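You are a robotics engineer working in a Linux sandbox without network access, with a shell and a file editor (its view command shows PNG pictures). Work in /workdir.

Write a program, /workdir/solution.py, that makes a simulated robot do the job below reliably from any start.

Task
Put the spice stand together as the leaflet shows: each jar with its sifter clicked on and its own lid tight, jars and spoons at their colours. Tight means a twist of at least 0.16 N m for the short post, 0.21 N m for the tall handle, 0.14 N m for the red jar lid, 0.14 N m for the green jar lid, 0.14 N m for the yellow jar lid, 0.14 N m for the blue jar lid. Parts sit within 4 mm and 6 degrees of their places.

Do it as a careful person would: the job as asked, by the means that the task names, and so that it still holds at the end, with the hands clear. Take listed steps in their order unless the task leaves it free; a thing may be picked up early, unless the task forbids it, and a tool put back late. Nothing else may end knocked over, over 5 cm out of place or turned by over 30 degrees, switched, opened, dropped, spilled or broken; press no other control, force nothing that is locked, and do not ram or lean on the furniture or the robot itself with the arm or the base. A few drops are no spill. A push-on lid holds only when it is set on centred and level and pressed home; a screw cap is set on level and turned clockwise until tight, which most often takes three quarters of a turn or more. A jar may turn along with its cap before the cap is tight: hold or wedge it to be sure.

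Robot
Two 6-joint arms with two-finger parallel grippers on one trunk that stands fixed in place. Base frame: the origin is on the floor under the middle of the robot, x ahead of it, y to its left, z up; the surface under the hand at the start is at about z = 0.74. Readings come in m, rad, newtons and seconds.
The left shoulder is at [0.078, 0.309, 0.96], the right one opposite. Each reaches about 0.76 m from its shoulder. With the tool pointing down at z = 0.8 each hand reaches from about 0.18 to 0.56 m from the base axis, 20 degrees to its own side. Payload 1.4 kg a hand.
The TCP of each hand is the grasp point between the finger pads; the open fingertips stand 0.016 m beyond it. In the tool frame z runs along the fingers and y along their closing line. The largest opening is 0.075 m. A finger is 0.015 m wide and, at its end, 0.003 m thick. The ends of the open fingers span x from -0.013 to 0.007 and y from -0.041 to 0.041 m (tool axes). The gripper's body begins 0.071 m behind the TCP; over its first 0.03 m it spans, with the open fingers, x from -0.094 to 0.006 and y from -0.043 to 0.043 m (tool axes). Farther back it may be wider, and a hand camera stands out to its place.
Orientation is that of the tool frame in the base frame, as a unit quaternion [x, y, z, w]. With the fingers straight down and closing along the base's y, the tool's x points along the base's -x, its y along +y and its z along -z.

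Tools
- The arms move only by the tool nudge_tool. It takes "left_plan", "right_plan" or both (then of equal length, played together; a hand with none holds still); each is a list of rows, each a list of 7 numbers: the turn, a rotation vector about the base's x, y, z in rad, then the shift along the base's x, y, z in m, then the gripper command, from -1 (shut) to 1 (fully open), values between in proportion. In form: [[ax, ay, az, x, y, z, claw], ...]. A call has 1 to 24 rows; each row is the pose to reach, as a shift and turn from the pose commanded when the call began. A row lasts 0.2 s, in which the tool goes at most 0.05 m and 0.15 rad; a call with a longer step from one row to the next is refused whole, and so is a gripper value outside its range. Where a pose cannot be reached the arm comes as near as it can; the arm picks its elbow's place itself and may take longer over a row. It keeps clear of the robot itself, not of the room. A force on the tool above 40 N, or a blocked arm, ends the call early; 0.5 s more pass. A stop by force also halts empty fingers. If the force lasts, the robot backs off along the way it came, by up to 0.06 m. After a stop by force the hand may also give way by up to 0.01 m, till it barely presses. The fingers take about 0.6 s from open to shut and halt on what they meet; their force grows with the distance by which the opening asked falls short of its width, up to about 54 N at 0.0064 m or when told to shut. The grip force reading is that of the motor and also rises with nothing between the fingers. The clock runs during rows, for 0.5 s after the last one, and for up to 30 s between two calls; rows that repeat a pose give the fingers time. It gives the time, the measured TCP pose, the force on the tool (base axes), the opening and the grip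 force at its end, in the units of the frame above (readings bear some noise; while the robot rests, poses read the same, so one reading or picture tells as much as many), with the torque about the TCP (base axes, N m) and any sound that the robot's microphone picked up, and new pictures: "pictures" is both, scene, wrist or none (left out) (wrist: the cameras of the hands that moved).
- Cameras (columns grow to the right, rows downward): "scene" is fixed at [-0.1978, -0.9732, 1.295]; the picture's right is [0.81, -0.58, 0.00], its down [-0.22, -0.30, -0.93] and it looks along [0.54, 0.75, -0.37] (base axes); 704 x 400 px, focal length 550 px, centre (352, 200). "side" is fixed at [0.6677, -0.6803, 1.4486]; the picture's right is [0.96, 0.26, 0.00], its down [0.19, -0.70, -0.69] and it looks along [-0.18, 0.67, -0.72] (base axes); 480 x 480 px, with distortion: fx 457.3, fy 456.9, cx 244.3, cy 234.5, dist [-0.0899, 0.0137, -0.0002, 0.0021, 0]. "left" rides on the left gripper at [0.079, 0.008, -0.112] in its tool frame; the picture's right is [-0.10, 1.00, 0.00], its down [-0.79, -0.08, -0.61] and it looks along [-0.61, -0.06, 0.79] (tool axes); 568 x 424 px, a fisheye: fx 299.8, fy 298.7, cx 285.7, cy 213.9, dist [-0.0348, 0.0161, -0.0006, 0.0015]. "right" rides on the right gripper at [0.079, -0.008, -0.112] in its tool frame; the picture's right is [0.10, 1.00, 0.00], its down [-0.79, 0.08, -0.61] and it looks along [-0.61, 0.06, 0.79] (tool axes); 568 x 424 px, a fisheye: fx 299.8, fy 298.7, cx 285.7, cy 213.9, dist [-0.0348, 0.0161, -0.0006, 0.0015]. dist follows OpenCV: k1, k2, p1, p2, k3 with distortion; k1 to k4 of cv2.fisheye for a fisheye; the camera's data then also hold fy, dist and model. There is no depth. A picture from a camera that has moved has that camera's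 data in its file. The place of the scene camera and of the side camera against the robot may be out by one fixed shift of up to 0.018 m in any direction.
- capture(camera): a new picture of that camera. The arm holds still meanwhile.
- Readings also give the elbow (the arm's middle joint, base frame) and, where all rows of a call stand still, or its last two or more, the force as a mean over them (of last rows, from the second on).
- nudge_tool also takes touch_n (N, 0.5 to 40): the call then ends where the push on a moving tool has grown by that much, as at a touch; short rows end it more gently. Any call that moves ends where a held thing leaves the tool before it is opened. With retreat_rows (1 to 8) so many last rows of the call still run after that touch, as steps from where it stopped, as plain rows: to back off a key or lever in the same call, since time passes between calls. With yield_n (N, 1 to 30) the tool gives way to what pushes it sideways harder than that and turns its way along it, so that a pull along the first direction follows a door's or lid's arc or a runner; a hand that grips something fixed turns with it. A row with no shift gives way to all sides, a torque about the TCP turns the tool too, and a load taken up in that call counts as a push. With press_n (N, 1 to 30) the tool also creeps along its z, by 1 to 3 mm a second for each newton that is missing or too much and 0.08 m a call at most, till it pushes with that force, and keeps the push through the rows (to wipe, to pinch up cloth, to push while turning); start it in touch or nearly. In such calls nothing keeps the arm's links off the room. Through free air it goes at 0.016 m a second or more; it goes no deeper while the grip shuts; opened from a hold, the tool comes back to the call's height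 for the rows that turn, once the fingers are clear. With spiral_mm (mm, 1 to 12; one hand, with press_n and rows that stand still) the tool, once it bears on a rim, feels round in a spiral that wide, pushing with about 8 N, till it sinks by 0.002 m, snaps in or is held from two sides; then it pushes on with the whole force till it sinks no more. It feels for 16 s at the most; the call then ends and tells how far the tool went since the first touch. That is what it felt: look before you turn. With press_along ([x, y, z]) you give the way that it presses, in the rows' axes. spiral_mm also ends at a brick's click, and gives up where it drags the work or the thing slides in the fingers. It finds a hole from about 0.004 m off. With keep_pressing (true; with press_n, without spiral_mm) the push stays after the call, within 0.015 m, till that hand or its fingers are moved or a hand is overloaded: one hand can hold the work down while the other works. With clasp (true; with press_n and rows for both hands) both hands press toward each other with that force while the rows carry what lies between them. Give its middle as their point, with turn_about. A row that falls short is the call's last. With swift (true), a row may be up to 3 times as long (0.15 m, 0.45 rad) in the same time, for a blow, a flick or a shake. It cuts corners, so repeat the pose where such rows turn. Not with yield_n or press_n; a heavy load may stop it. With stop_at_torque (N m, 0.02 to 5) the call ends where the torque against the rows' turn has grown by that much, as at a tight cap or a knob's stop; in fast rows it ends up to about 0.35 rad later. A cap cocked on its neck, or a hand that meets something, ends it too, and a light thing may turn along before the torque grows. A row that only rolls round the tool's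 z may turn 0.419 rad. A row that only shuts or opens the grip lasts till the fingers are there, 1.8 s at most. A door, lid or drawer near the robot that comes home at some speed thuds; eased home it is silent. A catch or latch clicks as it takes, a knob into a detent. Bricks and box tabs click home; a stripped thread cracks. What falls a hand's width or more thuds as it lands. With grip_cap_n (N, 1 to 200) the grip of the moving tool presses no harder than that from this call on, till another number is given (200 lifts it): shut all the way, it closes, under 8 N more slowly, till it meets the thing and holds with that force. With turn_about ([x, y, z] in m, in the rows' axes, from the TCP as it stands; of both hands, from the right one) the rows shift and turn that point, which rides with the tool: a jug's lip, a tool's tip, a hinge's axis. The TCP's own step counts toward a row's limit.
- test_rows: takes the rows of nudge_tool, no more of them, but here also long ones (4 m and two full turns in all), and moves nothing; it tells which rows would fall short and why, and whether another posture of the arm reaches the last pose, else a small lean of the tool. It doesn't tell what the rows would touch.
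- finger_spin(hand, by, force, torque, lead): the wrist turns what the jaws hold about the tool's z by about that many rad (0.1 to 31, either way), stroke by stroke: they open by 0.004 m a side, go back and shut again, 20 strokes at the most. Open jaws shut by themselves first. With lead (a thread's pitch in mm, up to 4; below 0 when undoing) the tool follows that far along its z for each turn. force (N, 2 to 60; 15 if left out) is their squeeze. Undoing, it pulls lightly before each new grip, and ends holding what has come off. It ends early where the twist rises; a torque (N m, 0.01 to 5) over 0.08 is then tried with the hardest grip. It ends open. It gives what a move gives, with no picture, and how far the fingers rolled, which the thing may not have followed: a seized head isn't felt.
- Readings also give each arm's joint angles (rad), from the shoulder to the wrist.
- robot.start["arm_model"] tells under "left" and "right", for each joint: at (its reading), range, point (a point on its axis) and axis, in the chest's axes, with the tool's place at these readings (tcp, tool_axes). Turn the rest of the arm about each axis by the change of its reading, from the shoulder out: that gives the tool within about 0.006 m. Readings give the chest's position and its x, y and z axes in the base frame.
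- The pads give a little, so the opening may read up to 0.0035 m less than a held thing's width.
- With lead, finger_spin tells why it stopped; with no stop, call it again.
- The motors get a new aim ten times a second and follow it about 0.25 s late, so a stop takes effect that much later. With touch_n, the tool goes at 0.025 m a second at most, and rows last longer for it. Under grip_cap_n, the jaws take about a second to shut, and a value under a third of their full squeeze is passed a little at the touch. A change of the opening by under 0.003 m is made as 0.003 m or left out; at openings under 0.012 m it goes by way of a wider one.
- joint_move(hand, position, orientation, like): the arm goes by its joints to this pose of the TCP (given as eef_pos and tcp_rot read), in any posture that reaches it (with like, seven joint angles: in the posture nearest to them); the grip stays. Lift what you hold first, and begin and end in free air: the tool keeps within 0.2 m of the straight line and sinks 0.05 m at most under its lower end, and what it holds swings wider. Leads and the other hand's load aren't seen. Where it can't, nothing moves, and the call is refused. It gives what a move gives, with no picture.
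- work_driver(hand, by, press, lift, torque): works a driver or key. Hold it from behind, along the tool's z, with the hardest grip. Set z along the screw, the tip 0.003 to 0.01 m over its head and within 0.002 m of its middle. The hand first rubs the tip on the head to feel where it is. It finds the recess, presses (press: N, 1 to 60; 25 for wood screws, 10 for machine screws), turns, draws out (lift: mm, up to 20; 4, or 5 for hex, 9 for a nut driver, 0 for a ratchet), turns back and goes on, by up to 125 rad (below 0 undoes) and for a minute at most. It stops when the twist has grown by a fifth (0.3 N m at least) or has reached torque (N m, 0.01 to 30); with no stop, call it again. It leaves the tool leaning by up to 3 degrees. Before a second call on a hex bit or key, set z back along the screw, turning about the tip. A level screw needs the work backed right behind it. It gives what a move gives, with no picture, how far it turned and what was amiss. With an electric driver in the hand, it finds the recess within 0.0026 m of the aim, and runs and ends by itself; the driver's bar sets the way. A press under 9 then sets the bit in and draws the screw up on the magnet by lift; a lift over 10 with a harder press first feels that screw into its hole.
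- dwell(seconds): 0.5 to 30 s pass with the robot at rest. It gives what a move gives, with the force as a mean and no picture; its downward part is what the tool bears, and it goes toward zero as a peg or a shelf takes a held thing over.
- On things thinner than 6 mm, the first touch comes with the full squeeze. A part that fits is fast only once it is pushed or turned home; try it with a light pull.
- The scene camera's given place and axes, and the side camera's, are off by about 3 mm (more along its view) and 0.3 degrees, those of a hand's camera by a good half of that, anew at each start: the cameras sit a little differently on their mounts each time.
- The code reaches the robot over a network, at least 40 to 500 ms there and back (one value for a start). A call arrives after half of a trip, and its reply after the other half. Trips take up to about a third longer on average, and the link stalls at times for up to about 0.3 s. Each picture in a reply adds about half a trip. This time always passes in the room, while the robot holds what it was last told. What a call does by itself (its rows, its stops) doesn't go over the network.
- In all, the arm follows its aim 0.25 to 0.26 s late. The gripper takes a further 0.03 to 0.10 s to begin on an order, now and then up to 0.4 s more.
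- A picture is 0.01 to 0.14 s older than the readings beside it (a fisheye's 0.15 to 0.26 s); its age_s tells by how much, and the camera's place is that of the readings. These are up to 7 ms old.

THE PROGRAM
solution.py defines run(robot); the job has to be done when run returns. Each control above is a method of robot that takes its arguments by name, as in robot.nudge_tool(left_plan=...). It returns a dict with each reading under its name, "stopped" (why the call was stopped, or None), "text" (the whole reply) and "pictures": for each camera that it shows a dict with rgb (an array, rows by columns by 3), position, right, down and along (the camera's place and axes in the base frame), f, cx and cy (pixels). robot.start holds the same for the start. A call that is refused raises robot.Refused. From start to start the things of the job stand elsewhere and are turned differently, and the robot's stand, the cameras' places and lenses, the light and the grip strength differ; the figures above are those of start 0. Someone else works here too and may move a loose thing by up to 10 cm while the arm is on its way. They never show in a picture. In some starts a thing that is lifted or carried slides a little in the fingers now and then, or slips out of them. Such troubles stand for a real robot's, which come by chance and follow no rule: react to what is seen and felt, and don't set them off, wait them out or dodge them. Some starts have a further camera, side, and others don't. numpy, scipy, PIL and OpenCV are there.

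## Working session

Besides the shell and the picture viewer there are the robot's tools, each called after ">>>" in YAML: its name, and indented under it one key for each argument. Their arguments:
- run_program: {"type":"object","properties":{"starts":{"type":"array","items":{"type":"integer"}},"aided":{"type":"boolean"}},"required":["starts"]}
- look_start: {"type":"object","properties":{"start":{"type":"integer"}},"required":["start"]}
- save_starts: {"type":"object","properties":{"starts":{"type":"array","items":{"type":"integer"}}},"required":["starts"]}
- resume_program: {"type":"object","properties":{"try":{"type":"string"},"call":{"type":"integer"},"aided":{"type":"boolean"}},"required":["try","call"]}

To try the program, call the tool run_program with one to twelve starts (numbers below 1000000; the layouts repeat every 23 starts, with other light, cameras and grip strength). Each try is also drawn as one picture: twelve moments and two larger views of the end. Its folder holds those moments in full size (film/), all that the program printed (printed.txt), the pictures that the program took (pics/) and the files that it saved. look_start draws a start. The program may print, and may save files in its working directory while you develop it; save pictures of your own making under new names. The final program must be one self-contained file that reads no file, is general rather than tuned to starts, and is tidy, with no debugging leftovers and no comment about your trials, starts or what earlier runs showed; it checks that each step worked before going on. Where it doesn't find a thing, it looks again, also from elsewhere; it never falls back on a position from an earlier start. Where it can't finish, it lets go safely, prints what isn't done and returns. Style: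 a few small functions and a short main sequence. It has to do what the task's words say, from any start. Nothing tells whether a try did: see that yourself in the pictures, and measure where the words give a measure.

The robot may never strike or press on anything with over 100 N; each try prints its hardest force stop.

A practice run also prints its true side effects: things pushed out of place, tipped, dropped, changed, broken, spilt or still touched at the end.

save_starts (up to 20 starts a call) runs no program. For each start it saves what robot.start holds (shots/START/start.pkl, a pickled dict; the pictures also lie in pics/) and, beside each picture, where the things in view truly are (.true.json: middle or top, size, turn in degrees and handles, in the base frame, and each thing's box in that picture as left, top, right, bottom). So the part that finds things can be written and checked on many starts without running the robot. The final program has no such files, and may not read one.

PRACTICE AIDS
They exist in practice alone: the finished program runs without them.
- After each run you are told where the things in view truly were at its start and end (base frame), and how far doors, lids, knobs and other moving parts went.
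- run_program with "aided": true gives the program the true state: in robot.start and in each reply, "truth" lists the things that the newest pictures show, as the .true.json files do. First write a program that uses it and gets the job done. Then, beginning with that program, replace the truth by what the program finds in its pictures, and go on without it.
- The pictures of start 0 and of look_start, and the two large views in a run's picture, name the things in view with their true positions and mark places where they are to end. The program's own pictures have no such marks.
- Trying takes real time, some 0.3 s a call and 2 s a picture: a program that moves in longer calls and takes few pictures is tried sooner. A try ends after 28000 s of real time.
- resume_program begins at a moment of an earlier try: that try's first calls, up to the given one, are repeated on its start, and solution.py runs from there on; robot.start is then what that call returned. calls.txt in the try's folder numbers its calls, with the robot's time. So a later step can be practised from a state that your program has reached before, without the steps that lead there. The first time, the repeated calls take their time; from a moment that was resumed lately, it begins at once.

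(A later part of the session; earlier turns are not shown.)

```bash
cd /workdir && cat src/c_vision.py src/d_scene.py
```

```text
# ---------------------------------------------------------------- pictures

def soft(x):
    return np.clip(np.maximum(0.5 + x, 0.15 + 0.1 * x), 0, 1)


def shade_maps(rgb):
    """How well each pixel fits each of the SHADES, from 0 to 255."""
    r, g, b = cv2.split(np.log(cv2.GaussianBlur(rgb.astype(np.float32), (0, 0), 0.8) + 8))
    warm, deep, lit = r - g, g - b, soft((np.maximum(np.maximum(r, g), b) - 3.7) / 0.4)
    maps = [soft((0.11 - warm) / 0.1) * soft((deep - 0.3) / 0.15),
            soft((deep - 2.5 * warm - 0.25) / 0.3) * soft((warm - 0.06) / 0.1),
            soft((-0.15 - deep) / 0.25),
            soft((warm - 0.62) / 0.2),
            soft((0.17 - np.abs(warm)) / 0.1) * soft((0.28 - np.abs(deep)) / 0.15),
            soft((0.2 - np.abs(warm - 0.34)) / 0.08) * soft((deep - 0.33) / 0.15) * soft((0.6 - deep + 2.5 * warm) / 0.3),
            np.ones_like(lit)]
    steel = np.maximum(soft((0.5 - deep) / 0.2), 1 - lit)
    return (np.dstack([shade * lit for shade in maps] + [steel]) * 255).astype(np.uint8)


def lab(rgb):
    return cv2.cvtColor(rgb.astype(np.float32) / 255, cv2.COLOR_RGB2Lab) * np.float32([0.7, 1, 1])


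def edge_maps(rgb):
    """Edge direction as a vector of the doubled angle, less the grain around it: one coarse map and one fine."""
    picture = cv2.GaussianBlur(lab(rgb), (0, 0), 0.8)
    gx, gy = (cv2.Sobel(picture, cv2.CV_32F, dx, 1 - dx, scale=1 / 8) for dx in (1, 0))
    edges = np.dstack([(gx * gx - gy * gy).sum(2), 2 * (gx * gy).sum(2)])
    edges *= 127 / (norm(edges)[..., None] + 3.0)
    edges = np.clip(edges - cv2.blur(edges, (41, 41)), -127, 127)
    return [cv2.GaussianBlur(edges, (0, 0), blur).astype(np.int8) for blur in (2.5, 0.7)]


def hidden(points, eye, rods):
    """Which points have one of the cylinders between them and the eye."""
    reach = norm(eye - points)[:, None]
    sight = (eye - points) / reach
    offset = points[:, None] - rods[:, :3]
    along, climb = (offset * rods[:, 3:6]).sum(-1), sight @ rods[:, 3:6].T + 1e-9
    enter, leave = np.sort([(0.4 * MM - along) / climb, (rods[:, 6] - 0.4 * MM - along) / climb], axis=0)
    enter, leave = np.maximum(enter, 0), np.minimum(leave, reach)
    slope = (offset * sight[:, None]).sum(-1) - along * climb
    t = np.clip(-slope / (1 - climb ** 2 + 1e-9), enter, leave)
    miss = (offset ** 2).sum(-1) - along ** 2 + 2 * t * slope + t * t * (1 - climb ** 2)
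    return ((leave > enter) & (miss < np.maximum(rods[:, 8] - 0.5 * MM, 0) ** 2)).any(1)


def screened(points, eye, tool, gap):
    """Which points have the hand between them and the eye."""
    balls = hand_balls(0, gap)[:-7]
    centres, sight = apply(tool, balls[:, :3]) - eye, points - eye
    along = np.minimum(unit(sight) @ centres.T, norm(sight)[:, None])
    miss = (centres ** 2).sum(1) - 2 * along * (unit(sight) @ centres.T) + along ** 2
    return (miss < (balls[:, 3] * 1.15 + 1.5 * MM) ** 2).any(1)


class View:
    """A picture of a hand's camera, with the arm as it stood."""

    def __init__(self, arm, picture):
        self.arm, self.q, self.gap = arm, arm.q - arm.lean * BACKLASH, arm.gap
        axes = Rotation.from_matrix(np.transpose([picture[k] for k in ("right", "down", "along")])).as_matrix()
        self.mount = inv(fk(arm.side, arm.q)) @ frame(axes, picture["position"])
        self.focal = np.array([picture["f"], picture["fy"]])
        self.centre = np.array([picture["cx"], picture["cy"]]) - 0.5
        self.lens = [*picture["dist"][::-1], 1]
        self.rgb = picture["rgb"]
        self.size = np.array(self.rgb.shape[1::-1])
        self.shades, self.edges = shade_maps(self.rgb), edge_maps(self.rgb)
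        self.place()

    def place(self):
        """Puts the camera where the arm's present calibration has it."""
        self.tool = fk(self.arm.side, self.q + self.arm.offset(self.q))
        self.pose = self.tool @ self.mount @ twist(self.arm.error[18:])

    def pixels(self, points):
        seen = (points - self.pose[:3, 3]) @ self.pose[:3, :3]
        r = norm(seen[..., :2]) + 1e-12
        angle = np.minimum(np.arctan2(r, seen[..., 2]), 1.5)
        return seen[..., :2] * (angle * np.polyval(self.lens, angle ** 2) / r)[..., None] * self.focal + self.centre

    def rays(self, pixels):
        flat, angles = (pixels - self.centre) / self.focal, np.linspace(0, 1.5, 300)
        angle = np.interp(norm(flat), angles * np.polyval(self.lens, angles ** 2), angles)
        return np.c_[unit(flat) * np.sin(angle)[:, None], np.cos(angle)]

    def shows(self, points, rods=()):
        """Which points lie in the picture with neither the hand nor one of the cylinders in front."""
        pixels, eye = self.pixels(points), self.pose[:3, 3]
        ok = ((pixels > 6) & (pixels < self.size - 7)).all(-1) & (norm((pixels - self.centre) / self.focal) < 0.97)
        ok[ok] = ~screened(points[ok], eye, self.tool, self.gap)
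        if len(rods) and ok.any():
            ok[ok] = ~hidden(points[ok], eye, rods)
        return ok


class Outline:
    """The edge points of a part, at a supposed pose, as one view would show them."""

    def __init__(self, view, part, pose, others, most=110):
        rows = part.shape.outline(apply(inv(pose), view.pose[:3, 3]))
        shown = view.shows(apply(pose, rows[:, :3]), np.vstack([part.rods(pose), others]))
        self.view, self.share = view, shown.mean()
        rows = rows[shown]
        rows = rows[np.linspace(0, len(rows) - 1, min(most, len(rows))).astype(int)]
        self.rows, points = rows, apply(pose, rows[:, :3])
        self.pixels, self.shade = view.pixels(points), rows[:, 9].astype(int)
        moves = np.stack([view.pixels(points + 1e-5 * axis) - self.pixels for axis in pose[:3, :3].T], -1) * 1e5
        tangent, inward = (np.einsum("mij,mj->mi", moves, rows[:, k:k + 3]) for k in (3, 6))
        normal = unit(tangent[:, ::-1] * [1, -1])
        self.normal = normal * -np.sign((normal * inward).sum(1))[:, None]
        self.slope = np.concatenate([np.cross(rows[:, None, :3], moves), moves], -1)

    def __len__(self):
        return len(self.pixels)

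    def match(self, steps, level):
        """For each small motion of the part and each point, the evidence of an edge with the right shade inside."""
        def index(pixels):
            at = np.clip(pixels + 0.5, 0, self.view.size - 1).astype(int)
            return at[..., 1], at[..., 0]
        pixels = self.pixels + (steps @ self.slope.reshape(-1, 6).T).reshape(len(steps), -1, 2)
        nx, ny = self.normal.T
        edge = self.view.edges[level][index(pixels)]
        inside = self.view.shades[(*index(pixels - (3, 2.2)[level] * self.normal), self.shade)]
        along = edge[..., 0] * (nx * nx - ny * ny) + edge[..., 1] * (2 * nx * ny)
        return (along + 15) * inside / (142 * 255)

    def edges(self, reach=3.0):
        """How far out each edge truly lies (pixels), and which of them were found."""
        steps = np.arange(-reach - 1, reach + 1.1, 0.5)
        grid = (self.pixels[:, None] + self.normal[:, None] * steps[:, None]).astype(np.float32)
        cut = lab(np.clip(cv2.remap(self.view.rgb.astype(np.float32), grid, None, cv2.INTER_CUBIC), 0, 255))
        cut = cv2.GaussianBlur(cut, (7, 1), 1.2)
        rise = norm(cut[:, 2:] - cut[:, :-2])
        before, peak, after = rise[:, :-2], rise[:, 1:-1], rise[:, 2:]
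        at = np.clip(grid[:, 2:-2] - 2.2 * self.normal[:, None] + 0.5, 0, self.view.size - 1).astype(int)
        shade = self.view.shades[at[..., 1], at[..., 0], self.shade[:, None]]
        good = (peak >= before) & (peak >= after) & (peak > 1.0) & (shade > 10)
        best = (good * np.sqrt(peak * (shade + 30.0)) * np.exp(-(steps[2:-2] / reach) ** 2)).argmax(1)
        a, b, c, found = (x[np.arange(len(best)), best] for x in (before, peak, after, good))
        return steps[2:-2][best] + 0.25 * (a - c) / np.minimum(a - 2 * b + c, -1e-6), found


def best_step(outlines, spread, tries=500):
    """The small motion, among those that the covariance allows, that best lays the outlines on the edges."""
    values, vectors = np.linalg.eigh(spread)
    root = vectors * np.sqrt(np.maximum(values, 0))
    total = sum(map(len, outlines))
    swing = np.sqrt(sum(((o.slope @ root) ** 2).sum((0, 1)) for o in outlines) / total) + 1e-6
    random, best = np.random.default_rng(0), np.zeros((1, 6))
    for level, pixels, count, keep in ((0, 99, tries, 8), (0, 3, 150, 6), (1, 1.5, 150, 4), (1, 0.6, 100, 1)):
        if level or swing.max() > 2.5:
            noise = random.normal(size=(count, 6)) * np.minimum(pixels / swing, 1.3 if pixels == 99 else 0.7)
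            best = np.vstack([best, best[np.arange(count) % len(best)] + noise])
            score = sum(o.match(best @ root.T, level).sum(1) for o in outlines)
            best = best[np.argsort(0.006 * total * (best ** 2).sum(1) - score)[:keep]]
    return root @ best[0]


# ---------------------------------------------------------------- what the robot knows

DEG = np.pi / 180
ARM_SPREAD = np.r_[np.array([0.5, 0.7, 0.7, 1.3, 1.4, 3]) * DEG,      # joint offsets
                   np.array([0, 1, 1, 5, 5, 0]) * DEG,                # sag per metre of lever
                   np.array([0.1, 0.1, 0.1, 0.2, 0.2, 0.25]) * DEG,   # what differs from posture to posture
                   np.full(3, 0.25 * DEG), np.full(3, 1.5 * MM)]      # the camera on its mount
CLUES = {"base": [("white", 45, BASE_TOP * Z, 3)],      # shade, size of its patch, where it is on the part, tries
         "plate": [("blue", 22, HOLES["blue"] + PLATE_TOP * Z, 6)],
         "lid": [(None, 14, 20 * MM * Z, 4)],
         "sifter": [("white", 11, 9 * MM * Z, 6)],
         "jar": [(None, 16, 55 * MM * Z, 4)],
         "spoon": [(None, 12, 65 * MM * Z, 4)],
         "handle": [("wood", 14, 48 * MM * Z, 8)],
         "post": [("wood", 11, 25 * MM * Z, 4), ("white", 5, 50 * MM * Z, 5)]}
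CELL = 4 * MM
GRID = np.stack(np.meshgrid(np.arange(0.1, 0.9, CELL), np.arange(-0.6, 0.6, CELL), [0], indexing="ij"), -1)[:, :, 0]


def cells(points):
    """Columns and rows of points in the GRID."""
    return np.rint((points - GRID[0, 0])[..., 1::-1] / CELL).astype(np.int32)


def sigma(tilt, yaw, slide, height):
    return np.array([tilt * DEG, tilt * DEG, yaw * DEG, slide * MM, slide * MM, height * MM])


class Table:
    parent, slot = None, slice(0, 6)

    def __init__(self):
        self.local = shift([0.5, 0, TABLE])

    @property
    def pose(self):
        return self.local

    def spot(self, xy, yaw=0.0):
        """The pose on the table top under this point."""
        return self.pose @ shift([*(xy[:2] - self.pose[:2, 3]), 0]) @ about(Z, yaw)


class Scene:
    """The arms' calibration and the poses of all parts, kept by one Kalman filter."""

    def __init__(self, arms):
        self.arms, self.table = arms, Table()
        self.base, self.plate, self.post, self.handle = (Part(k) for k in ("base", "plate", "post", "handle"))
        self.jars, self.lids, self.spoons = ([Part(k, c) for c in COLOURS] for k in ("jar", "lid", "spoon"))
        self.sifters = [Part("sifter") for _ in COLOURS]
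        self.all = [self.base, self.plate, *self.lids, *self.jars, *self.spoons, *self.sifters, self.handle, self.post]
        self.steps = [[self.post], [self.plate], [self.handle], self.jars, self.sifters, self.lids, self.spoons]
        seats = [(self.post, self.base, BASE_TOP * Z), (self.plate, self.post, POST_TOP * Z),
                 (self.handle, self.post, (POST_TOP + PLATE_TOP) * Z)]
        for c, jar, sifter, lid, spoon in zip(COLOURS, *self.steps[3:]):
            seats += [(jar, self.plate, HOLES[c] - POST_TOP * Z), (spoon, self.plate, SOCKETS[c] - POST_TOP * Z),
                      (sifter, jar, SIFTER_FOOT * Z), (lid, jar, LID_FOOT * Z)]
        for part, holder, place in seats:
            part.holder, part.seat = holder, shift(place)
        for k, arm in enumerate(arms):
            arm.slot = slice(6 + 24 * k, 30 + 24 * k)
        for k, part in enumerate(self.all):
            part.slot = slice(54 + 6 * k, 60 + 6 * k)
        self.spread = np.diag(np.r_[sigma(0.05, 1, 10, 2), ARM_SPREAD, ARM_SPREAD, np.zeros(6 * len(self.all))] ** 2)

    @property
    def known(self):
        return [part for part in self.all if part.found]

    def put(self, part, pose, parent, doubt, at=None):
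        """Says where a part is and what it rests on or is held by."""
        part.parent, part.local, part.lost = parent, inv(parent.pose) @ pose, False
        self.spread[part.slot] = self.spread[:, part.slot] = 0
        self.loosen(part, doubt, at)

    def loosen(self, part, doubt, at=None):
        """Allows for a motion of the part, given in the frame at."""
        root = adjoint(inv(part.pose) @ (shift(part.middle) if at is None else at)) * doubt
        self.spread[part.slot, part.slot] += root @ root.T

    def jostle(self, part):
        """Allows for the play of a seated part and of all that bears it, after it has been pushed on."""
        plays = {"jar": sigma(0.3, 0, 1.2, 0), "plate": sigma(0.1, 2, 0.3, 0), "base": sigma(0, 0, 0.5, 0)}
        if part.seated:
            self.loosen(part, sigma(0.2, 0, 0.05, 0.7))
        while (part := part.holder) and part.found:
            self.loosen(part, plays.get(part.kind, np.zeros(6)))

    def influence(self, thing):
        """How the filter's state moves a part or a hand, in the base frame."""
        S = np.zeros((6, len(self.spread)))
        if thing in self.arms:
            S[:, thing.slot][:, :18] = screws(thing.side, thing.q) @ thing.slack(thing.q)
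        elif thing:
            S = self.influence(thing.parent)
            S[:, thing.slot] = adjoint(thing.pose)
        return S

    def seen_from(self, view, part):
        """How the filter's state moves a part against the camera, in the part's frame."""
        S, arm = self.influence(part), view.arm
        S[:, arm.slot] -= np.c_[screws(arm.side, view.q) @ arm.slack(view.q), adjoint(view.pose)]
        S = adjoint(inv(part.pose)) @ S
        S[2] *= not part.round
        return S

    def correct(self, H, miss, noise):
        gain = np.linalg.solve(H @ self.spread @ H.T + noise, H @ self.spread).T
        step = gain @ miss
        self.spread -= gain @ H @ self.spread
        self.spread = (self.spread + self.spread.T) / 2
        for arm in self.arms:
            arm.error = arm.error + step[arm.slot]
        for thing in self.known + [self.table]:
            thing.local = thing.local @ twist(step[thing.slot])

    def rods(self, but=None):
        return np.vstack([np.zeros((0, 9))] + [part.rods() for part in self.known if part is not but])

    def measure(self, view, part, enough=0.5):
        """Fits one part to a picture. Gives the share of its edges that were found, or None if that tells nothing."""
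        S, others = self.seen_from(view, part), self.rods(but=part)
        spread, step = S @ self.spread @ S.T, np.zeros(6)
        for narrow in (1, 0.2, 0):
            outline = Outline(view, part, part.pose @ twist(step), others)
            if len(outline) < 14:
                return None
            if narrow:
                step = step + best_step([outline], spread * narrow)
        offset, found = outline.edges()
        J = np.einsum("mi,mij->mj", outline.normal, outline.slope)
        miss, sight = offset + J @ step, apply(inv(part.pose), view.pose[:3, 3])
        scale = view.focal[0] / norm(sight) * MM
        same = 4 if part.parent in self.arms else 1     # a held part shows the same errors in each picture
        shared = np.c_[np.full(len(J), 0.3 + 0.12 * scale), 0.25 * outline.normal, 0.003 * same * J[:, 3:] @ sight,
                       J @ adjoint(shift(part.height / 2 * Z)) * sigma(0.25 * same, 0.2 * same, 0.12, 0.12)]
        model, trust = J @ spread @ J.T + shared @ shared.T, found * 1.0
        for width in (2.0, 1.2, 0.9, 0.9):
            noise = (0.6 + 0.15 * scale) ** 2 / (trust + 1e-6)
            left = noise * np.linalg.solve(model + np.diag(noise), miss)
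            trust = found / (1 + (left / width / (0.8 + 0.15 * scale)) ** 2) ** 2
        support = (trust > 0.3).mean()
        if support >= enough:
            self.correct(J @ S, miss, shared @ shared.T + np.diag(noise))
            view.place()
        elif outline.share < 0.4:
            return None
        return support

    def absorb(self, view, first=None):
        """Takes in all that a picture shows. Gives, for each part in sight, the share of its edges found."""
        arm = view.arm
        fade, local = arm.fade(view.q), arm.slot.start + np.arange(12, 18)
        self.spread[local] *= fade
        self.spread[:, local] *= fade
        self.spread[local, local] += ARM_SPREAD[12:18] ** 2 * (1.1 - fade ** 2)
        arm.error[12:18] *= fade
        arm.seen_at = view.q
        view.place()
        support = {}
        for part in sorted(self.known, key=lambda p: (p.kind in ("post", "handle", "jar"), p is first)):
            if norm(part.middle - view.pose[:3, 3]) < 0.5:
                share = self.measure(view, part)
                if part in (first, self.base, self.plate) and share is not None and share < 0.5:
                    share = self.catch(view, part)
                if share is not None:
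                    support[part] = share
        return support

    def catch(self, view, part):
        """Fits a part that may have shifted more than was allowed for. A mounted plate shifts with the base."""
        mover = self.base if part is self.plate and part.seated else part
        free = mover.parent is not self.table or not mover.round
        for doubt, enough in ((sigma(1.5 * free, 3, 1.5, free), 0.5), (sigma(5 * free, 10, 4, 3 * free), 0.55)):
            spread = self.spread.copy()
            self.loosen(mover, doubt)
            if (share := self.measure(view, part, enough) or 0) >= enough:
                return share
            self.spread = spread
        return self.measure(view, part, 0.36)

    def calibrate(self, views):
        """Finds the joints' offsets from spots that several pictures show alike."""
        sift, features, pairs = cv2.SIFT_create(500, contrastThreshold=0.03), [], []
        for view in views:
            grey = cv2.cvtColor(view.rgb, cv2.COLOR_RGB2GRAY)
            bright = cv2.erode((cv2.blur(grey, (7, 7)) > 60).astype(np.uint8), np.ones((5, 5)))
            bright[int(0.75 * len(grey)):] = 0
            spots, looks = sift.detectAndCompute(grey, bright)
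            if len(spots) > 10:
                rays = view.rays(np.array([s.pt for s in spots]) - 0.25)
                pairs += [(views.index(view), k, *rays[a.queryIdx], *others[a.trainIdx])
                          for k, others, their in features for a, b in cv2.BFMatcher().knnMatch(looks, their, 2)
                          if a.distance < 0.7 * b.distance]
                features.append((views.index(view), rays, looks))
        pairs = np.array(pairs)
        scale = np.tile(ARM_SPREAD * (np.arange(24) // 6 != 2), 2)
        free = np.flatnonzero(scale)

        def misses(x):
            for arm, error in zip(self.arms, (np.eye(48)[:, free] @ x * scale).reshape(2, 24)):
                arm.error = error
            for view in views:
                view.place()
            A, B = np.array([view.pose for view in views])[pairs[:, :2].T.astype(int)]
            a, b = (np.einsum("nij,nj->ni", T[:, :3, :3], pairs[:, k:k + 3]) for T, k in ((A, 2), (B, 5)))
            line = unit(A[:, :3, 3] - B[:, :3, 3])
            return (np.cross(a, b) * line).sum(1) / np.hypot(norm(np.cross(line, a)), norm(np.cross(line, b)))

        x = np.zeros(len(free))
        for width in (0.06, 0.03, 0.015, 0.008, 0.005, 0.004):
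            miss = misses(x)
            J = np.transpose([(misses(x + 0.01 * step) - miss) * 100 for step in np.eye(len(x))])
            weight = 1 / (1 + (miss / width) ** 2) ** 2
            weight *= 60 / weight.sum() / 0.003 ** 2
            spread = np.linalg.inv(J.T * weight @ J + np.eye(len(x)))
            x = x - spread @ (J.T * weight @ miss + x)
        misses(x)
        self.spread[np.ix_(free + 6, free + 6)] = spread * np.outer(scale[free], scale[free])

    def clues(self, part, views, area, shade, size, height, count):
        """The likeliest places for a patch of this shade, in a top view made from all pictures."""
        points = GRID + height * Z
        total, seen = np.zeros((2, *GRID.shape[:2]), np.float32)
        for view in views:
            picture = view.shades[..., SHADES.index(shade)].astype(np.float32) / 255
            if shade == "wood":
                picture = cv2.erode(picture, np.ones((5, 5))) * norm(view.edges[1].astype(np.float32)) / 127
            free = (view.shades[..., SHADES.index("lit")] > 200).astype(np.uint8)
            free[int(0.62 * len(free)):] = 0
            for other in self.known:
                if other is not part:
                    hull = cv2.convexHull(view.pixels(apply(other.pose, other.shape.skin)).astype(np.int32))
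                    cv2.fillConvexPoly(free, hull, 0)
            pixels = view.pixels(points).astype(np.float32)
            free = cv2.remap(cv2.erode(free, np.ones((7, 7))), pixels, None, cv2.INTER_NEAREST)
            weight = (norm(points - view.pose[:3, 3]) / 0.3) ** -3 * free
            total += weight * cv2.remap(picture, pixels, None, cv2.INTER_LINEAR)
            seen += weight
        top = total / (seen + 0.1)
        heat = cv2.GaussianBlur(top, (0, 0), size / 4) - (0.8 + 1 / size) * cv2.GaussianBlur(top, (0, 0), size / 1.8)
        heat[~area], places = -1, []
        for _ in range(count):
            places.append(points.reshape(-1, 3)[heat.argmax()])
            heat[norm(points - places[-1]) < max(2.2 * size, 25) * MM] = -1
        return places

    def rate(self, part, pose, views, doubt):
        """Moves a supposed pose onto the edges of several pictures. Gives the evidence, which has to come
        from all sides of the part, and the better pose."""
        others = self.rods(but=part)
        outlines = [o for o in (Outline(view, part, pose, others, 40) for view in views) if len(o) > 8]
        if not outlines:
            return 0.0, pose
        root = adjoint(inv(pose) @ shift(apply(pose, part.height / 2 * Z))) * doubt
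        root[2] *= not part.round
        step = best_step(outlines, root @ root.T)
        evidence = np.concatenate([o.match(step[None], 1)[0] for o in outlines])
        rows = np.vstack([o.rows for o in outlines])
        sides = (rows[:, 1] > 0) + 2 * np.minimum(rows[:, 2] / part.height * 3, 2).astype(int) * (pose[2, 2] < 0.7)
        counts = np.bincount(sides)
        means = np.maximum(np.bincount(sides, evidence) + 0.3, 0.3) / (counts + 4)
        return np.exp(np.average(np.log(means), weights=np.minimum(counts, 12))), pose @ twist(step)

    def guesses(self, part, views, area, rest):
        """Rough fits of a part in this rest at all likely places, each with the views that show it best."""
        lying = rest[2, 2] < 0.7
        for shade, size, mark, count in CLUES[part.kind]:
            mark = apply(rest, mark)
            height = self.table.pose[2, 3] + mark[2]
            for place in self.clues(part, views, area, shade or part.colour, size, height, count):
                near = sorted((v for v in views if v.shows(place[None] + 0.01 * Z, self.rods(but=part))[0]),
                              key=lambda v: norm(v.pose[:3, 3] - place))[:5]
                slide = 18 if lying and part.height > 0.08 else min(size, 13)
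                for yaw in circle(12 if lying or not part.round else 1):
                    pose = self.table.spot(place, yaw) @ shift(mark * [-1, -1, 0]) @ rest
                    yield *self.rate(part, pose, near[:3], sigma(0, 10, slide, 0)), near

    def find(self, part, views, area):
        """Searches the pictures for a loose part within an area of the GRID. Gives the evidence and the pose."""
        found = [guess for rest in part.attitudes() for guess in self.guesses(part, views, area, rest)]
        for doubt, keep in ((sigma(0, 6, 6, 0), 16), (sigma(0, 3, 2, 0), 8), (sigma(0, 1, 1, 0), 3)):
            doubt = doubt + sigma(3, 0, 0, 2) * (part.kind == "plate")
            found = sorted(found, key=lambda f: -f[0])[:keep]
            found = [(*self.rate(part, self.settled(part, pose), near, doubt), near) for _, pose, near in found]
        evidence, pose, _ = max(found, key=lambda f: f[0])
        return evidence, self.settled(part, pose)

    def respin(self, part, view):
        """Finds how a spoon has turned in its socket."""
        poses = [part.pose @ about(Z, yaw) for yaw in circle(12)]
        _, pose = max((self.rate(part, pose, [view], sigma(2, 12, 0.5, 1)) for pose in poses), key=lambda f: f[0])
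        self.put(part, pose, part.holder, sigma(2, 8, 0.6, 2))

    def settled(self, part, pose):
        """The nearest pose in which a loose part rests on the table."""
        if part.kind == "plate":
            return pose
        axis = pose[:3, 2]
        spot = self.table.spot(apply(pose, part.height / 2 * Z), np.arctan2(-axis[1], -axis[0]))
        return spot @ part.rest(axis[2] < 0.7)
```

```bash
cd /workdir && cat src/e_arm.py src/g_hands.py
```

```text
# ---------------------------------------------------------------- moving an arm

GIVE = 1.13 / np.array([80, 80, 80, 10, 10, 10])            # rad between a joint and its aim for each N m
DRAG = np.array([5, 16, 9, 8, 9, 6]) / 1000                 # rad by which a moving motor trails its aim
BACKLASH = np.array([2.5, 0.9, 0.3, 0.3, 1.3, 0.7]) / 1000  # rad by which a moving link trails its motor
OPEN = 75 * MM


class Trouble(Exception):
    """A step did not go as planned."""


def stride(A, B):
    """The way from one pose to another, in the longest rows that the robot takes."""
    return np.maximum(norm(B[..., :3, 3] - A[..., :3, 3]) / 0.045, norm(rotvec(inv(A) @ B)) / 0.135)


def between(A, B, count):
    """Poses on the straight line from A to B."""
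    share = np.arange(1, count + 1)[:, None] / count
    return frame(A[:3, :3] @ turn(share * rotvec(inv(A) @ B)), A[:3, 3] + share * (B - A)[:3, 3])


class Arm:
    """One arm. Its true joint angles differ from the readings q by the backlash and by the calibration in error."""
    parent = None

    def __init__(self, robot, hand):
        self.robot, self.hand, self.side = robot, hand, 1 if hand == "left" else -1
        self.error, self.lean, self.seen_at = np.zeros(24), np.zeros(6), np.full(6, 9.0)
        self.q, self.bias, self.opening, self.load = None, np.zeros(6), OPEN, None
        self.width, self.origin, self.snapped = 0, None, False
        self.read(robot.start)
        self.aim = self.q

    def read(self, reply):
        q = np.delete(reply[self.hand + "_joint angles"], 2)
        point = fk(self.side, q)[:3, 3]
        J = jacobian(self.side, q, point)
        q = q + J.T @ np.linalg.solve(J @ J.T + 0.15 ** 2 * np.eye(3), reply[self.hand + "_eef_pos"] - point)
        if self.q is not None:
            self.lean = np.clip(self.lean + (q - self.q) / BACKLASH, -1, 1)
        self.q, self.gap, self.reply = q, reply[self.hand + "_finger_gap"], reply
        self.snapped |= any(line.startswith("heard") and "snap" in line for line in reply["text"].splitlines())

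    def fade(self, q):
        return np.exp(-norm(q - self.seen_at) / 0.4)

    def slack(self, q):
        """How the calibration changes the joint angles in this posture."""
        lever = jacobian(self.side, q, apply(fk(self.side, q), np.array([-0.04, 0, -0.1])))[2]
        return np.hstack([np.eye(6), np.diag(lever), np.eye(6) * self.fade(q)])

    def offset(self, q):
        return self.slack(q) @ self.error[:18]

    @property
    def joints(self):
        return self.q - self.lean * BACKLASH + self.offset(self.q)

    @property
    def pose(self):
        return fk(self.side, self.joints)

    def reset(self):
        """Makes the joints aim at where they are."""
        pose = fk(self.side, self.q)
        try:
            self.read(self.robot.joint_move(hand=self.hand, position=pose[:3, 3].tolist(),
                                            orientation=Rotation.from_matrix(pose[:3, :3]).as_quat().tolist(),
                                            like=np.insert(self.q, 2, 0).tolist()))
            self.aim = ik(self.side, pose)[0]
        except self.robot.Refused:
            self.aim = self.q

    def send(self, aims, openings=None, pictures="none", **options):
        """Plays the joints' aims as rows. Gives the reason for a stop, if there was one."""
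        rows, last = [], self.aim
        for q, opening in zip(np.clip(aims, *LIMITS.T), openings or [self.opening] * len(aims)):
            count = int(1.1 * stride(fk(self.side, last), fk(self.side, q)) + 1)
            rows += [[*step, 2 * opening / OPEN - 1] for step in np.linspace(last, q, count + 1)[1:]]
            last, self.opening = q, opening
        for batch in np.array_split(rows, (len(rows) + 23) // 24):
            start, poses = fk(self.side, self.aim), fk(self.side, batch[:, :6])
            plan = np.c_[rotvec(poses[:, :3, :3] @ start[:3, :3].T), (poses - start)[:, :3, 3], batch[:, 6]]
            self.read(self.robot.nudge_tool(**{self.hand + "_plan": plan.tolist()}, pictures=pictures, **options))
            if reason := self.reply["stopped"] or "out of reach" * ("out of reach" in self.reply["text"]):
                self.reset()
                return reason
            self.aim = batch[-1, :6]
        return None

    def aims(self, path, pace=np.inf):
        """Aims that lead the joints along a path, ahead of them by their friction and backlash."""
        aims, last, lean = [], self.joints, self.lean
        for q in path:
            lean = np.clip(lean + (q - last) / 0.0007, -1, 1)
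            lead = lean * (DRAG + BACKLASH) + self.bias - self.offset(q - self.error[:6])
            count = int(stride(fk(self.side, last), fk(self.side, q)) / pace + 1)
            aims += list(np.linspace(last, q, count + 1)[1:] + lead)
            last = q
        return aims

    def drive(self, path, pace=0.9):
        """Goes through free air along a path of the joints, and learns by how much it falls short."""
        aims = self.aims(path, pace)
        if self.send(aims + aims[-1:]):
            raise Trouble(f"the {self.hand} arm was stopped")
        self.bias = np.clip(self.bias + 0.4 * (path[-1] - self.joints), -0.04, 0.04)

    def glide(self, pose, pace=0.5):
        """Goes straight to a pose."""
        start = self.pose
        self.drive(ik(self.side, between(start, pose, int(stride(start, pose) / 0.4 + 1)))[0], pace)

    def settle(self, pose, point=np.zeros(3), within=0.8 * MM):
        """Glides to a pose, and tries again till a point of the tool frame stands where it should."""
        for k in range(9):
            self.glide(pose, 0.3)
            if norm((apply(self.pose, point) - apply(pose, point)) * [1, 1, 0.4]) < within + (k / 8) ** 2 * 4 * MM:
                return
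        raise Trouble(f"the {self.hand} hand does not get where it should")

    def push(self, poses, forces, point=np.zeros(3), pace=0.25, **options):
        """Goes through poses in touch with something, bearing on it with forces at a point of the tool frame."""
        forces = np.broadcast_to(forces, (len(poses), 3))
        path = ik(self.side, np.array(poses))[0]
        aims = [aim + GIVE * (force @ jacobian(self.side, q, apply(pose, point)))
                for aim, q, pose, force in zip(self.aims(path), path, poses, forces)]
        count = int(stride(fk(self.side, self.aim), fk(self.side, aims[0])) / pace + 1)
        return self.send([*np.linspace(self.aim, aims[0], count + 1)[1:], *aims[1:], aims[-1]], **options)

    @property
    def force(self):
        return np.array(self.reply[self.hand + "_force"])

    def moment(self, axis):
        """The torque that the hand meets about an upright axis through this point."""
        return self.reply[self.hand + "_moment"][2] + np.cross(self.pose[:3, 3] - axis, self.force)[2]

    def relax(self):
        """Stops bearing on anything."""
        self.send([self.q + self.bias] * 2)

    def jaws(self, opening, force=None):
        self.opening = opening
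        self.send([self.aim] * 3, **({"grip_cap_n": force} if force else {}))

    def picture(self):
        self.send([self.aim], pictures="wrist")
        return View(self, self.reply["pictures"][self.hand])


# ---------------------------------------------------------------- looking and handling

PARK = (0.24, 0.34, 1.0, 0, 0, 0)       # x, y to the arm's own side, z, heading from outward, pitch, roll
LOOKOUTS = [(0.28, 0.20, 1.00, 0, 0, 0), (0.38, 0.29, 1.02, 0, 0.35, 0.5), (0.48, 0.22, 1.00, 0, 0.55, -0.4),
            (0.48, 0.08, 0.99, 0, 0.5, 0.3), (0.37, 0.03, 0.98, -0.5, 0.35, -0.3), (0.27, 0.06, 0.99, 0, 0.05, 0.9),
            (0.38, 0.16, 0.97, 1.0, 0.35, 0), (0.38, 0.16, 0.97, -0.8, 0.3, -0.6)]


def lookout(arm, x, y, z, yaw, pitch, roll):
    heading = np.arctan2(y - 0.3, x - 0.06) + yaw
    return tool_pose([x, arm.side * y, z], arm.side * heading, pitch, arm.side * roll)


class Cell:
    """The two arms, what they know of the table, and what they can do on it."""

    def __init__(self, robot):
        self.robot, self.arms = robot, [Arm(robot, hand) for hand in ("left", "right")]
        self.scene = Scene(self.arms)
        self.planner = Planner(self.scene)
        self.core, self.tours = self.planner.hull, 0
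        self.suspects, self.fresh, self.stale, self.upset = set(), set(), False, False

    def tour(self):
        """Pictures of the table from both hands, each time from somewhat different places."""
        views = []
        for arm in self.arms:
            for place in [] if arm.load else LOOKOUTS:
                whim = self.planner.random.uniform(-1, 1, 6) * [0.03, 0.03, 0.01, 0.2, 0.05, 0.3] * (self.tours > 0)
                pose = lookout(arm, *(place + whim))
                q, spare = ik(arm.side, pose)
                if spare > 0.05 and self.planner.gap(arm, q[None], OPEN)[0] > 0.015:
                    self.travel(arm, pose)
                    views.append(arm.picture())
        self.tours += 1
        return views

    def survey(self):
        """Looks the table over, calibrates the arms and finds the parts."""
        scene, planner = self.scene, self.planner
        for arm in self.arms:
            arm.reset()
        views = self.tour()
        scene.calibrate(views)
        for count in (10, 18, 20):
            for part in scene.all[:count]:
                if part.lost:
                    self.find(part, views)
            for view in views:
                scene.absorb(view)
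            if not scene.known:
                raise Trouble("no part is in sight")
            planner.hull = patch(scene.known)
            self.core = patch([part for part in scene.known if part.round])
        if scene.plate.found:
            planner.taboo.append((scene.plate.middle, 0.1))

    def search(self):
        """Looks the table over again for parts that are missing, have moved, or have not been seen clearly."""
        self.stale = False
        views = self.tour()
        shares = {part: 0 for part in self.scene.all if part.lost and part.parent not in (None, *self.arms)}
        for part in shares:
            part.lost = False
        for view in views:
            for part, share in self.scene.absorb(view).items():
                shares[part] = max(share, shares.get(part, 0))
        for part in self.scene.known:
            part.lost = shares.get(part, 1) < 0.5 and not part.seated
        for part in self.scene.all:
            if part.vague and all(part is not arm.load for arm in self.arms):
                self.find(part, views)

    def find(self, part, views):
        """Finds a part in the pictures, unless an earlier find was clearer."""
        if part.kind in ("post", "handle"):
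            return self.find_wooden(part, views)
        scene = self.scene
        evidence, pose = scene.find(part, views, outside(self.planner.hull, GRID).max(-1) < 0.13)
        if part.lost or evidence > max(part.evidence, 0.27):
            scene.put(part, pose, scene.table, sigma(4, 3, 3, 3) if part.kind == "plate" else sigma(0.2, 4, 3, 0.2))
            part.evidence, part.lost = evidence, evidence < (0.5 if part.kind == "sifter" else 0.27)

    def find_wooden(self, part, views):
        """Wood is hard to tell from the table: looks closely at each likely place, and tries the part both ways round."""
        scene, area = self.scene, outside(self.core, GRID).max(-1) < 0.13
        for _ in range(4):
            _, pose = scene.find(part, views, area)
            scene.put(part, pose, scene.table, sigma(0.2, 6, 8, 0.2))
            middle, close = shift(part.middle), []
            for arm, tool in self.planner.vantages(part, 3):
                self.travel(arm, tool)
                close.append(arm.picture())
            part.lost = True
            for view in close:
                self.notice(view)
            rated = [(0, pose), (0, middle @ about(Z, np.pi) @ inv(middle) @ pose)]
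            for doubt in (sigma(0, 6, 8, 0), sigma(0, 2, 2, 0)):
                rated = [scene.rate(part, pose, close, doubt) for _, pose in rated]
            scene.put(part, scene.settled(part, max(rated, key=lambda f: f[0])[1]), scene.table, sigma(0.2, 4, 3, 0.2))
            if sum(scene.absorb(view, part).get(part, 0.45) - 0.5 for view in close) > 0:
                part.evidence = 1
                return
            part.lost = True
            area &= norm((GRID - middle[:3, 3])[..., :2]) > 0.025

    def parking(self, arm):
        """The pose in which a hand waits; its load keeps its tilt."""
        pose = lookout(arm, *PARK)
        if not arm.load:
            return pose
        spots = shift(pose[:3, 3] + np.outer([0.03, 0.09, 0.15], X))
        poses = (spots[:, None] @ SPINS @ frame(arm.pose[:3, :3])).reshape(-1, 4, 4)
        q, spare = ik(arm.side, poses)
        unfit = (spare < 0.1) | (self.planner.gap(arm, q, arm.gap) < 0.02)
        return poses[(norm(q - ik(arm.side, pose)[0]) + 99 * unfit).argmin()]

    def travel(self, arm, pose):
        """Takes a hand to a pose by a free way, with the other arm out of it."""
        for other in self.arms:
            if other is not arm and stride(other.pose, parked := self.parking(other)) > 1 + bool(other.load):
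                other.drive(Way(self.planner, other, ik(other.side, parked)[0]).path())
        arm.drive(Way(self.planner, arm, ik(arm.side, pose)[0]).path())

    def notice(self, view, first=None):
        """Takes in a picture, and notes loose parts that seem gone."""
        support = self.scene.absorb(view, first)
        gone = {part for part, share in support.items() if share < 0.25 and part.parent is self.scene.table
                and norm(part.middle - view.tool[:3, 3]) < (0.35 if part.kind == "jar" else 0.15)}
        self.stale |= not gone <= self.suspects
        self.suspects |= gone
        self.fresh |= support.keys()
        return support

    def look(self, arm, part, unseen=0):
        """Takes a picture. Gives the share of this part's edges that are where they should be."""
        if arm.load:
            self.scene.loosen(arm.load, np.array([0.15, 0.3, 0.15, 0.3, 0.1, 0.3]) * np.repeat([DEG, MM], 3), arm.pose)
        view = arm.picture()
        if part.kind == "spoon" and part.seated:
            self.scene.respin(part, view)
        return self.notice(view, part).get(part, unseen)

    def inspect(self, part, good=lambda: True):
        """Looks at a part from up to three sides, till it is seen well. Gives the best share of its edges found."""
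        seen = 0
        for arm, tool in self.planner.vantages(part, 3):
            self.travel(arm, tool)
            if part.seated:
                self.scene.jostle(part)
            seen = max(seen, share := self.look(arm, part))
            if share >= 0.5 and good():
                break
        return seen

    def watch(self, arm, pose):
        """Looks for each loose jar that could have been moved to where the hand is going."""
        centres, radii = arm_balls(arm.side, ik(arm.side, pose)[0], OPEN)
        low = centres[centres[:, 2] - radii < SKY - 0.01]
        for jar in self.scene.jars if len(low) and getattr(arm.load, "kind", None) != "jar" else []:
            if jar.found and jar.loose and jar not in self.fresh and jar.distance(low).min() < 0.11:
                for _, tool in self.planner.vantages(jar, 1, [arm]):
                    self.travel(arm, tool)
                    self.look(arm, jar)

    def descend(self, arm, part, pose):
        """Comes down to the pose that the function gives, once a look from above has shown that all is as it was."""
        seen, self.fresh = 0, set()
        for rise in self.planner.descent(arm, pose()):
            self.travel(arm, shift(rise * Z) @ pose())
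            seen = self.check_load(arm) if arm.load else self.look(arm, part)
            if rise:
                self.watch(arm, pose() @ shift(0.03 * Z))
            if self.stale:
                raise Trouble("something has been moved")
        return seen

    def opening(self, arm, part, tool, width):
        """The widest useful opening that keeps the fingers off the neighbours."""
        others = [other for other in self.scene.known if other is not part]
        q = ik(arm.side, tool @ shift(np.outer([0, -0.02, -0.04], Z)))[0]
        for play in (0.012, 0.008):
            gaps = self.planner.part_gaps(others, *arm_balls(arm.side, q, min(width + 2 * play, OPEN)))
            if gaps.min() > 3 * MM and aim_gap(arm, q, width + 2 * play).min() > 0:
                return min(width + 2 * play, OPEN)
        return width + 2 * PLAY

    def reach_for(self, arm, part, tool, width):
        """Brings the open fingers round a part, looking at it on the way. Where the closing line slants,
        the lower finger stays near the part and over the table, and the hand moves in as the fingers close."""
        opening = self.opening(arm, part, part.pose @ tool, width)
        slant = (part.pose @ tool)[2, 1]
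        aside = shift(np.clip(3 * slant, -1, 1) * ((opening - width) / 2 - PLAY) * Y)
        arm.opening = opening
        for inspected in (False, True):
            seen = self.descend(arm, part, lambda: part.pose @ tool @ aside @ shift(-0.06 * Z))
            arm.glide(part.pose @ tool @ aside @ shift(-0.02 * Z))
            if self.look(arm, part, seen) >= 0.36 or inspected:
                break
            arm.glide(arm.pose @ shift(-0.04 * Z))
            if self.inspect(part) < 0.36:
                part.lost = not part.seated
                raise Trouble(f"the {part.name} is not where it was")
        pose = part.pose @ tool
        short = pose @ shift(-self.planner.shortfall(arm, pose, width) * Z)
        if abs(slant) < 0.15:
            arm.settle(short, within=1.3 * MM)
            return
        arm.settle(short @ aside @ shift(-0.008 * Z), within=1.3 * MM)
        arm.glide(short @ aside, 0.1)
        self.look(arm, part)
        poses = [*between(short @ aside, short, 2), *between(short, pose, 3)]
        openings = [*np.linspace(opening, width + 2 * PLAY, 3)[1:], *np.linspace(width + 2 * PLAY, width + MM, 4)[1:]]
        arm.send(arm.aims(ik(arm.side, np.array(poses))[0]), openings)

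    def pick(self, move):
        """Takes a part and lifts it."""
        arm, part, scene = move.arm, move.part, self.scene
        ways = grips(part.kind, part.colour)
        width, point = ways.widths[move.grip], ways.points[move.grip]
        self.reach_for(arm, part, move.tool, width)
        arm.jaws(0, GRIPS[part.kind][3])
        if not -4.5 * MM < arm.gap - width < 3 * MM:
            self.stale = True
            raise Trouble(f"the fingers missed the {part.name}")
        arm.origin, local = part.pose, inv(arm.pose) @ part.pose
        axis, point = local[:3, 2], apply(local, point)
        square = frame(turn(np.cross(axis, unit(axis * [1, 0, 1]))))
        local = shift(point * [1, 0, 1]) @ square @ shift(-point) @ local
        doubt = np.array([0.7, 1, 0.7, 0.8, 0.3, 0.8] if part.round and not part.lying else [1, 2, 1, 1.5, 0.3, 1.5])
        scene.put(part, arm.pose @ local, arm, doubt * np.repeat([DEG, MM], 3), arm.pose @ shift(point))
        if not part.round:
            scene.loosen(part, sigma(0, 5, 0, 0), part.pose @ shift(ways.points[move.grip]))
        arm.load, arm.width, part.seated = part, width, False
        arm.glide(shift(0.03 * Z) @ arm.pose, 0.3)
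        self.check_load(arm)

    def check_load(self, arm):
        """Measures how a part sits in the fingers, and notices if it has left them."""
        part = arm.load
        seen = self.look(arm, part, 0.4)
        if arm.gap < arm.width - 5 * MM:
            arm.load, part.lost, self.stale = None, True, True
            raise Trouble(f"the {part.name} has left the fingers")
        return seen

    def let_go(self, arm, width):
        """Opens the fingers and draws them back."""
        arm.jaws(min(width + 2 * PLAY, OPEN))
        arm.load, arm.bias = None, arm.bias * 0
        arm.glide(arm.pose @ shift(-0.05 * Z), 0.3)

    def spins(self, arm, goal, rise):
        """The tool poses, in the goal's frame, in which the held part could be brought there, and their costs."""
        part = arm.load
        tools = (SPINS if part.spins(goal) else about(Z, np.arange(-1, 2) * 0.1 * (goal[2, 2] > 0.7))) @ inv(part.local)
        costs = self.planner.rate(arm, part, goal @ tools, np.full(len(tools), arm.width), rise, np.inf, 0, 3 * MM)
        return tools, np.minimum(costs, 99)

    def spin_for(self, arm, goal, rise):
        tools, costs = self.spins(arm, goal, rise)
        if costs.min() == 99:
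            raise Trouble(f"the {arm.load.name} cannot be put there as it is held")
        return tools[costs.argmin()]

    @staticmethod
    def fitted(arm, tool):
        """The tool pose nearest to this one that puts the held part exactly on the goal's axis."""
        D = tool @ arm.load.local
        return about(Z, np.arctan2(D[1, 0] - D[0, 1], D[0, 0] + D[1, 1])) @ inv(arm.load.local)

    def set_down(self, arm, goal, over=0):
        """Puts the held part on the table, or lets go of it a little over it."""
        part, scene = arm.load, self.scene
        tool = self.spin_for(arm, shift(over * Z) @ goal, 0.03)
        self.descend(arm, part, lambda: shift((over + 0.03) * Z) @ goal @ self.fitted(arm, tool))
        goal = shift((over + (scene.settled(part, goal) - goal)[2, 3]) * Z) @ goal
        arm.glide(shift(0.004 * Z) @ goal @ self.fitted(arm, tool), 0.3)
        arm.push([shift(-0.001 * Z) @ goal @ self.fitted(arm, tool)], -2.0 * Z)
        arm.relax()
        scene.put(part, scene.settled(part, part.pose), scene.table, sigma(0.2, 5, 3, 0.2))
        self.let_go(arm, arm.width)
        self.stale |= self.look(arm, part) < 0.36

    def draw(self, move, force):
        """Slides a part that the hand grips or bears on along the table, and notes where it should then be."""
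        arm, part, start = move.arm, move.part, move.arm.pose
        step = (move.goal - part.pose)[:3, 3] * [1, 1, 0]
        poses = between(start, shift(step) @ start, int(norm(step) / (4 * MM)) + 1)
        stopped = arm.push(poses, force[0] * unit(step) - force[1] * Z)
        arm.relax()
        gone = shift((arm.pose - start)[:3, 3] * [1, 1, 0])
        self.scene.put(part, gone @ part.pose, self.scene.table, sigma(0.1, 5, 4, 0.1))
        if stopped:
            raise Trouble(f"the {part.name} does not slide")

    def slide_base(self, move):
        """Slides the base by its stud."""
        arm, width = move.arm, grips("base", None).widths[move.grip]
        self.reach_for(arm, move.part, move.tool, width)
        arm.jaws(0, GRIPS["base"][3])
        if abs(arm.gap - width) > 4.5 * MM:
            raise Trouble("the fingers missed the stud of the base")
        self.draw(move, (5, -1))
        self.let_go(arm, width)
        self.stale |= self.look(arm, move.part) < 0.5

    def pull(self, move):
        """Draws a part that is too far off to be gripped nearer with the fingertips."""
        arm, part = move.arm, move.part
        arm.jaws(0, GRIPS["press"][3])
        step = move.goal @ inv(part.pose)
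        self.descend(arm, part, lambda: shift(0.015 * Z) @ step @ part.pose @ move.tool)
        arm.settle(shift(0.012 * Z) @ part.pose @ move.tool, within=2 * MM)
        self.look(arm, part)
        arm.push([shift(-0.004 * Z) @ part.pose @ move.tool], -3 * Z, 16 * MM * Z)
        self.draw(move, (1.5, 3))
        arm.glide(shift(0.03 * Z) @ arm.pose)
        arm.jaws(OPEN)
        self.stale |= self.look(arm, part) < 0.5

    def carry_out(self, move):
        """Brings a part to another place on the table."""
        if move.part is self.scene.base:
            self.slide_base(move)
        elif move.grip is None:
            self.pull(move)
        else:
            self.pick(move)
            self.set_down(move.arm, move.goal)
```

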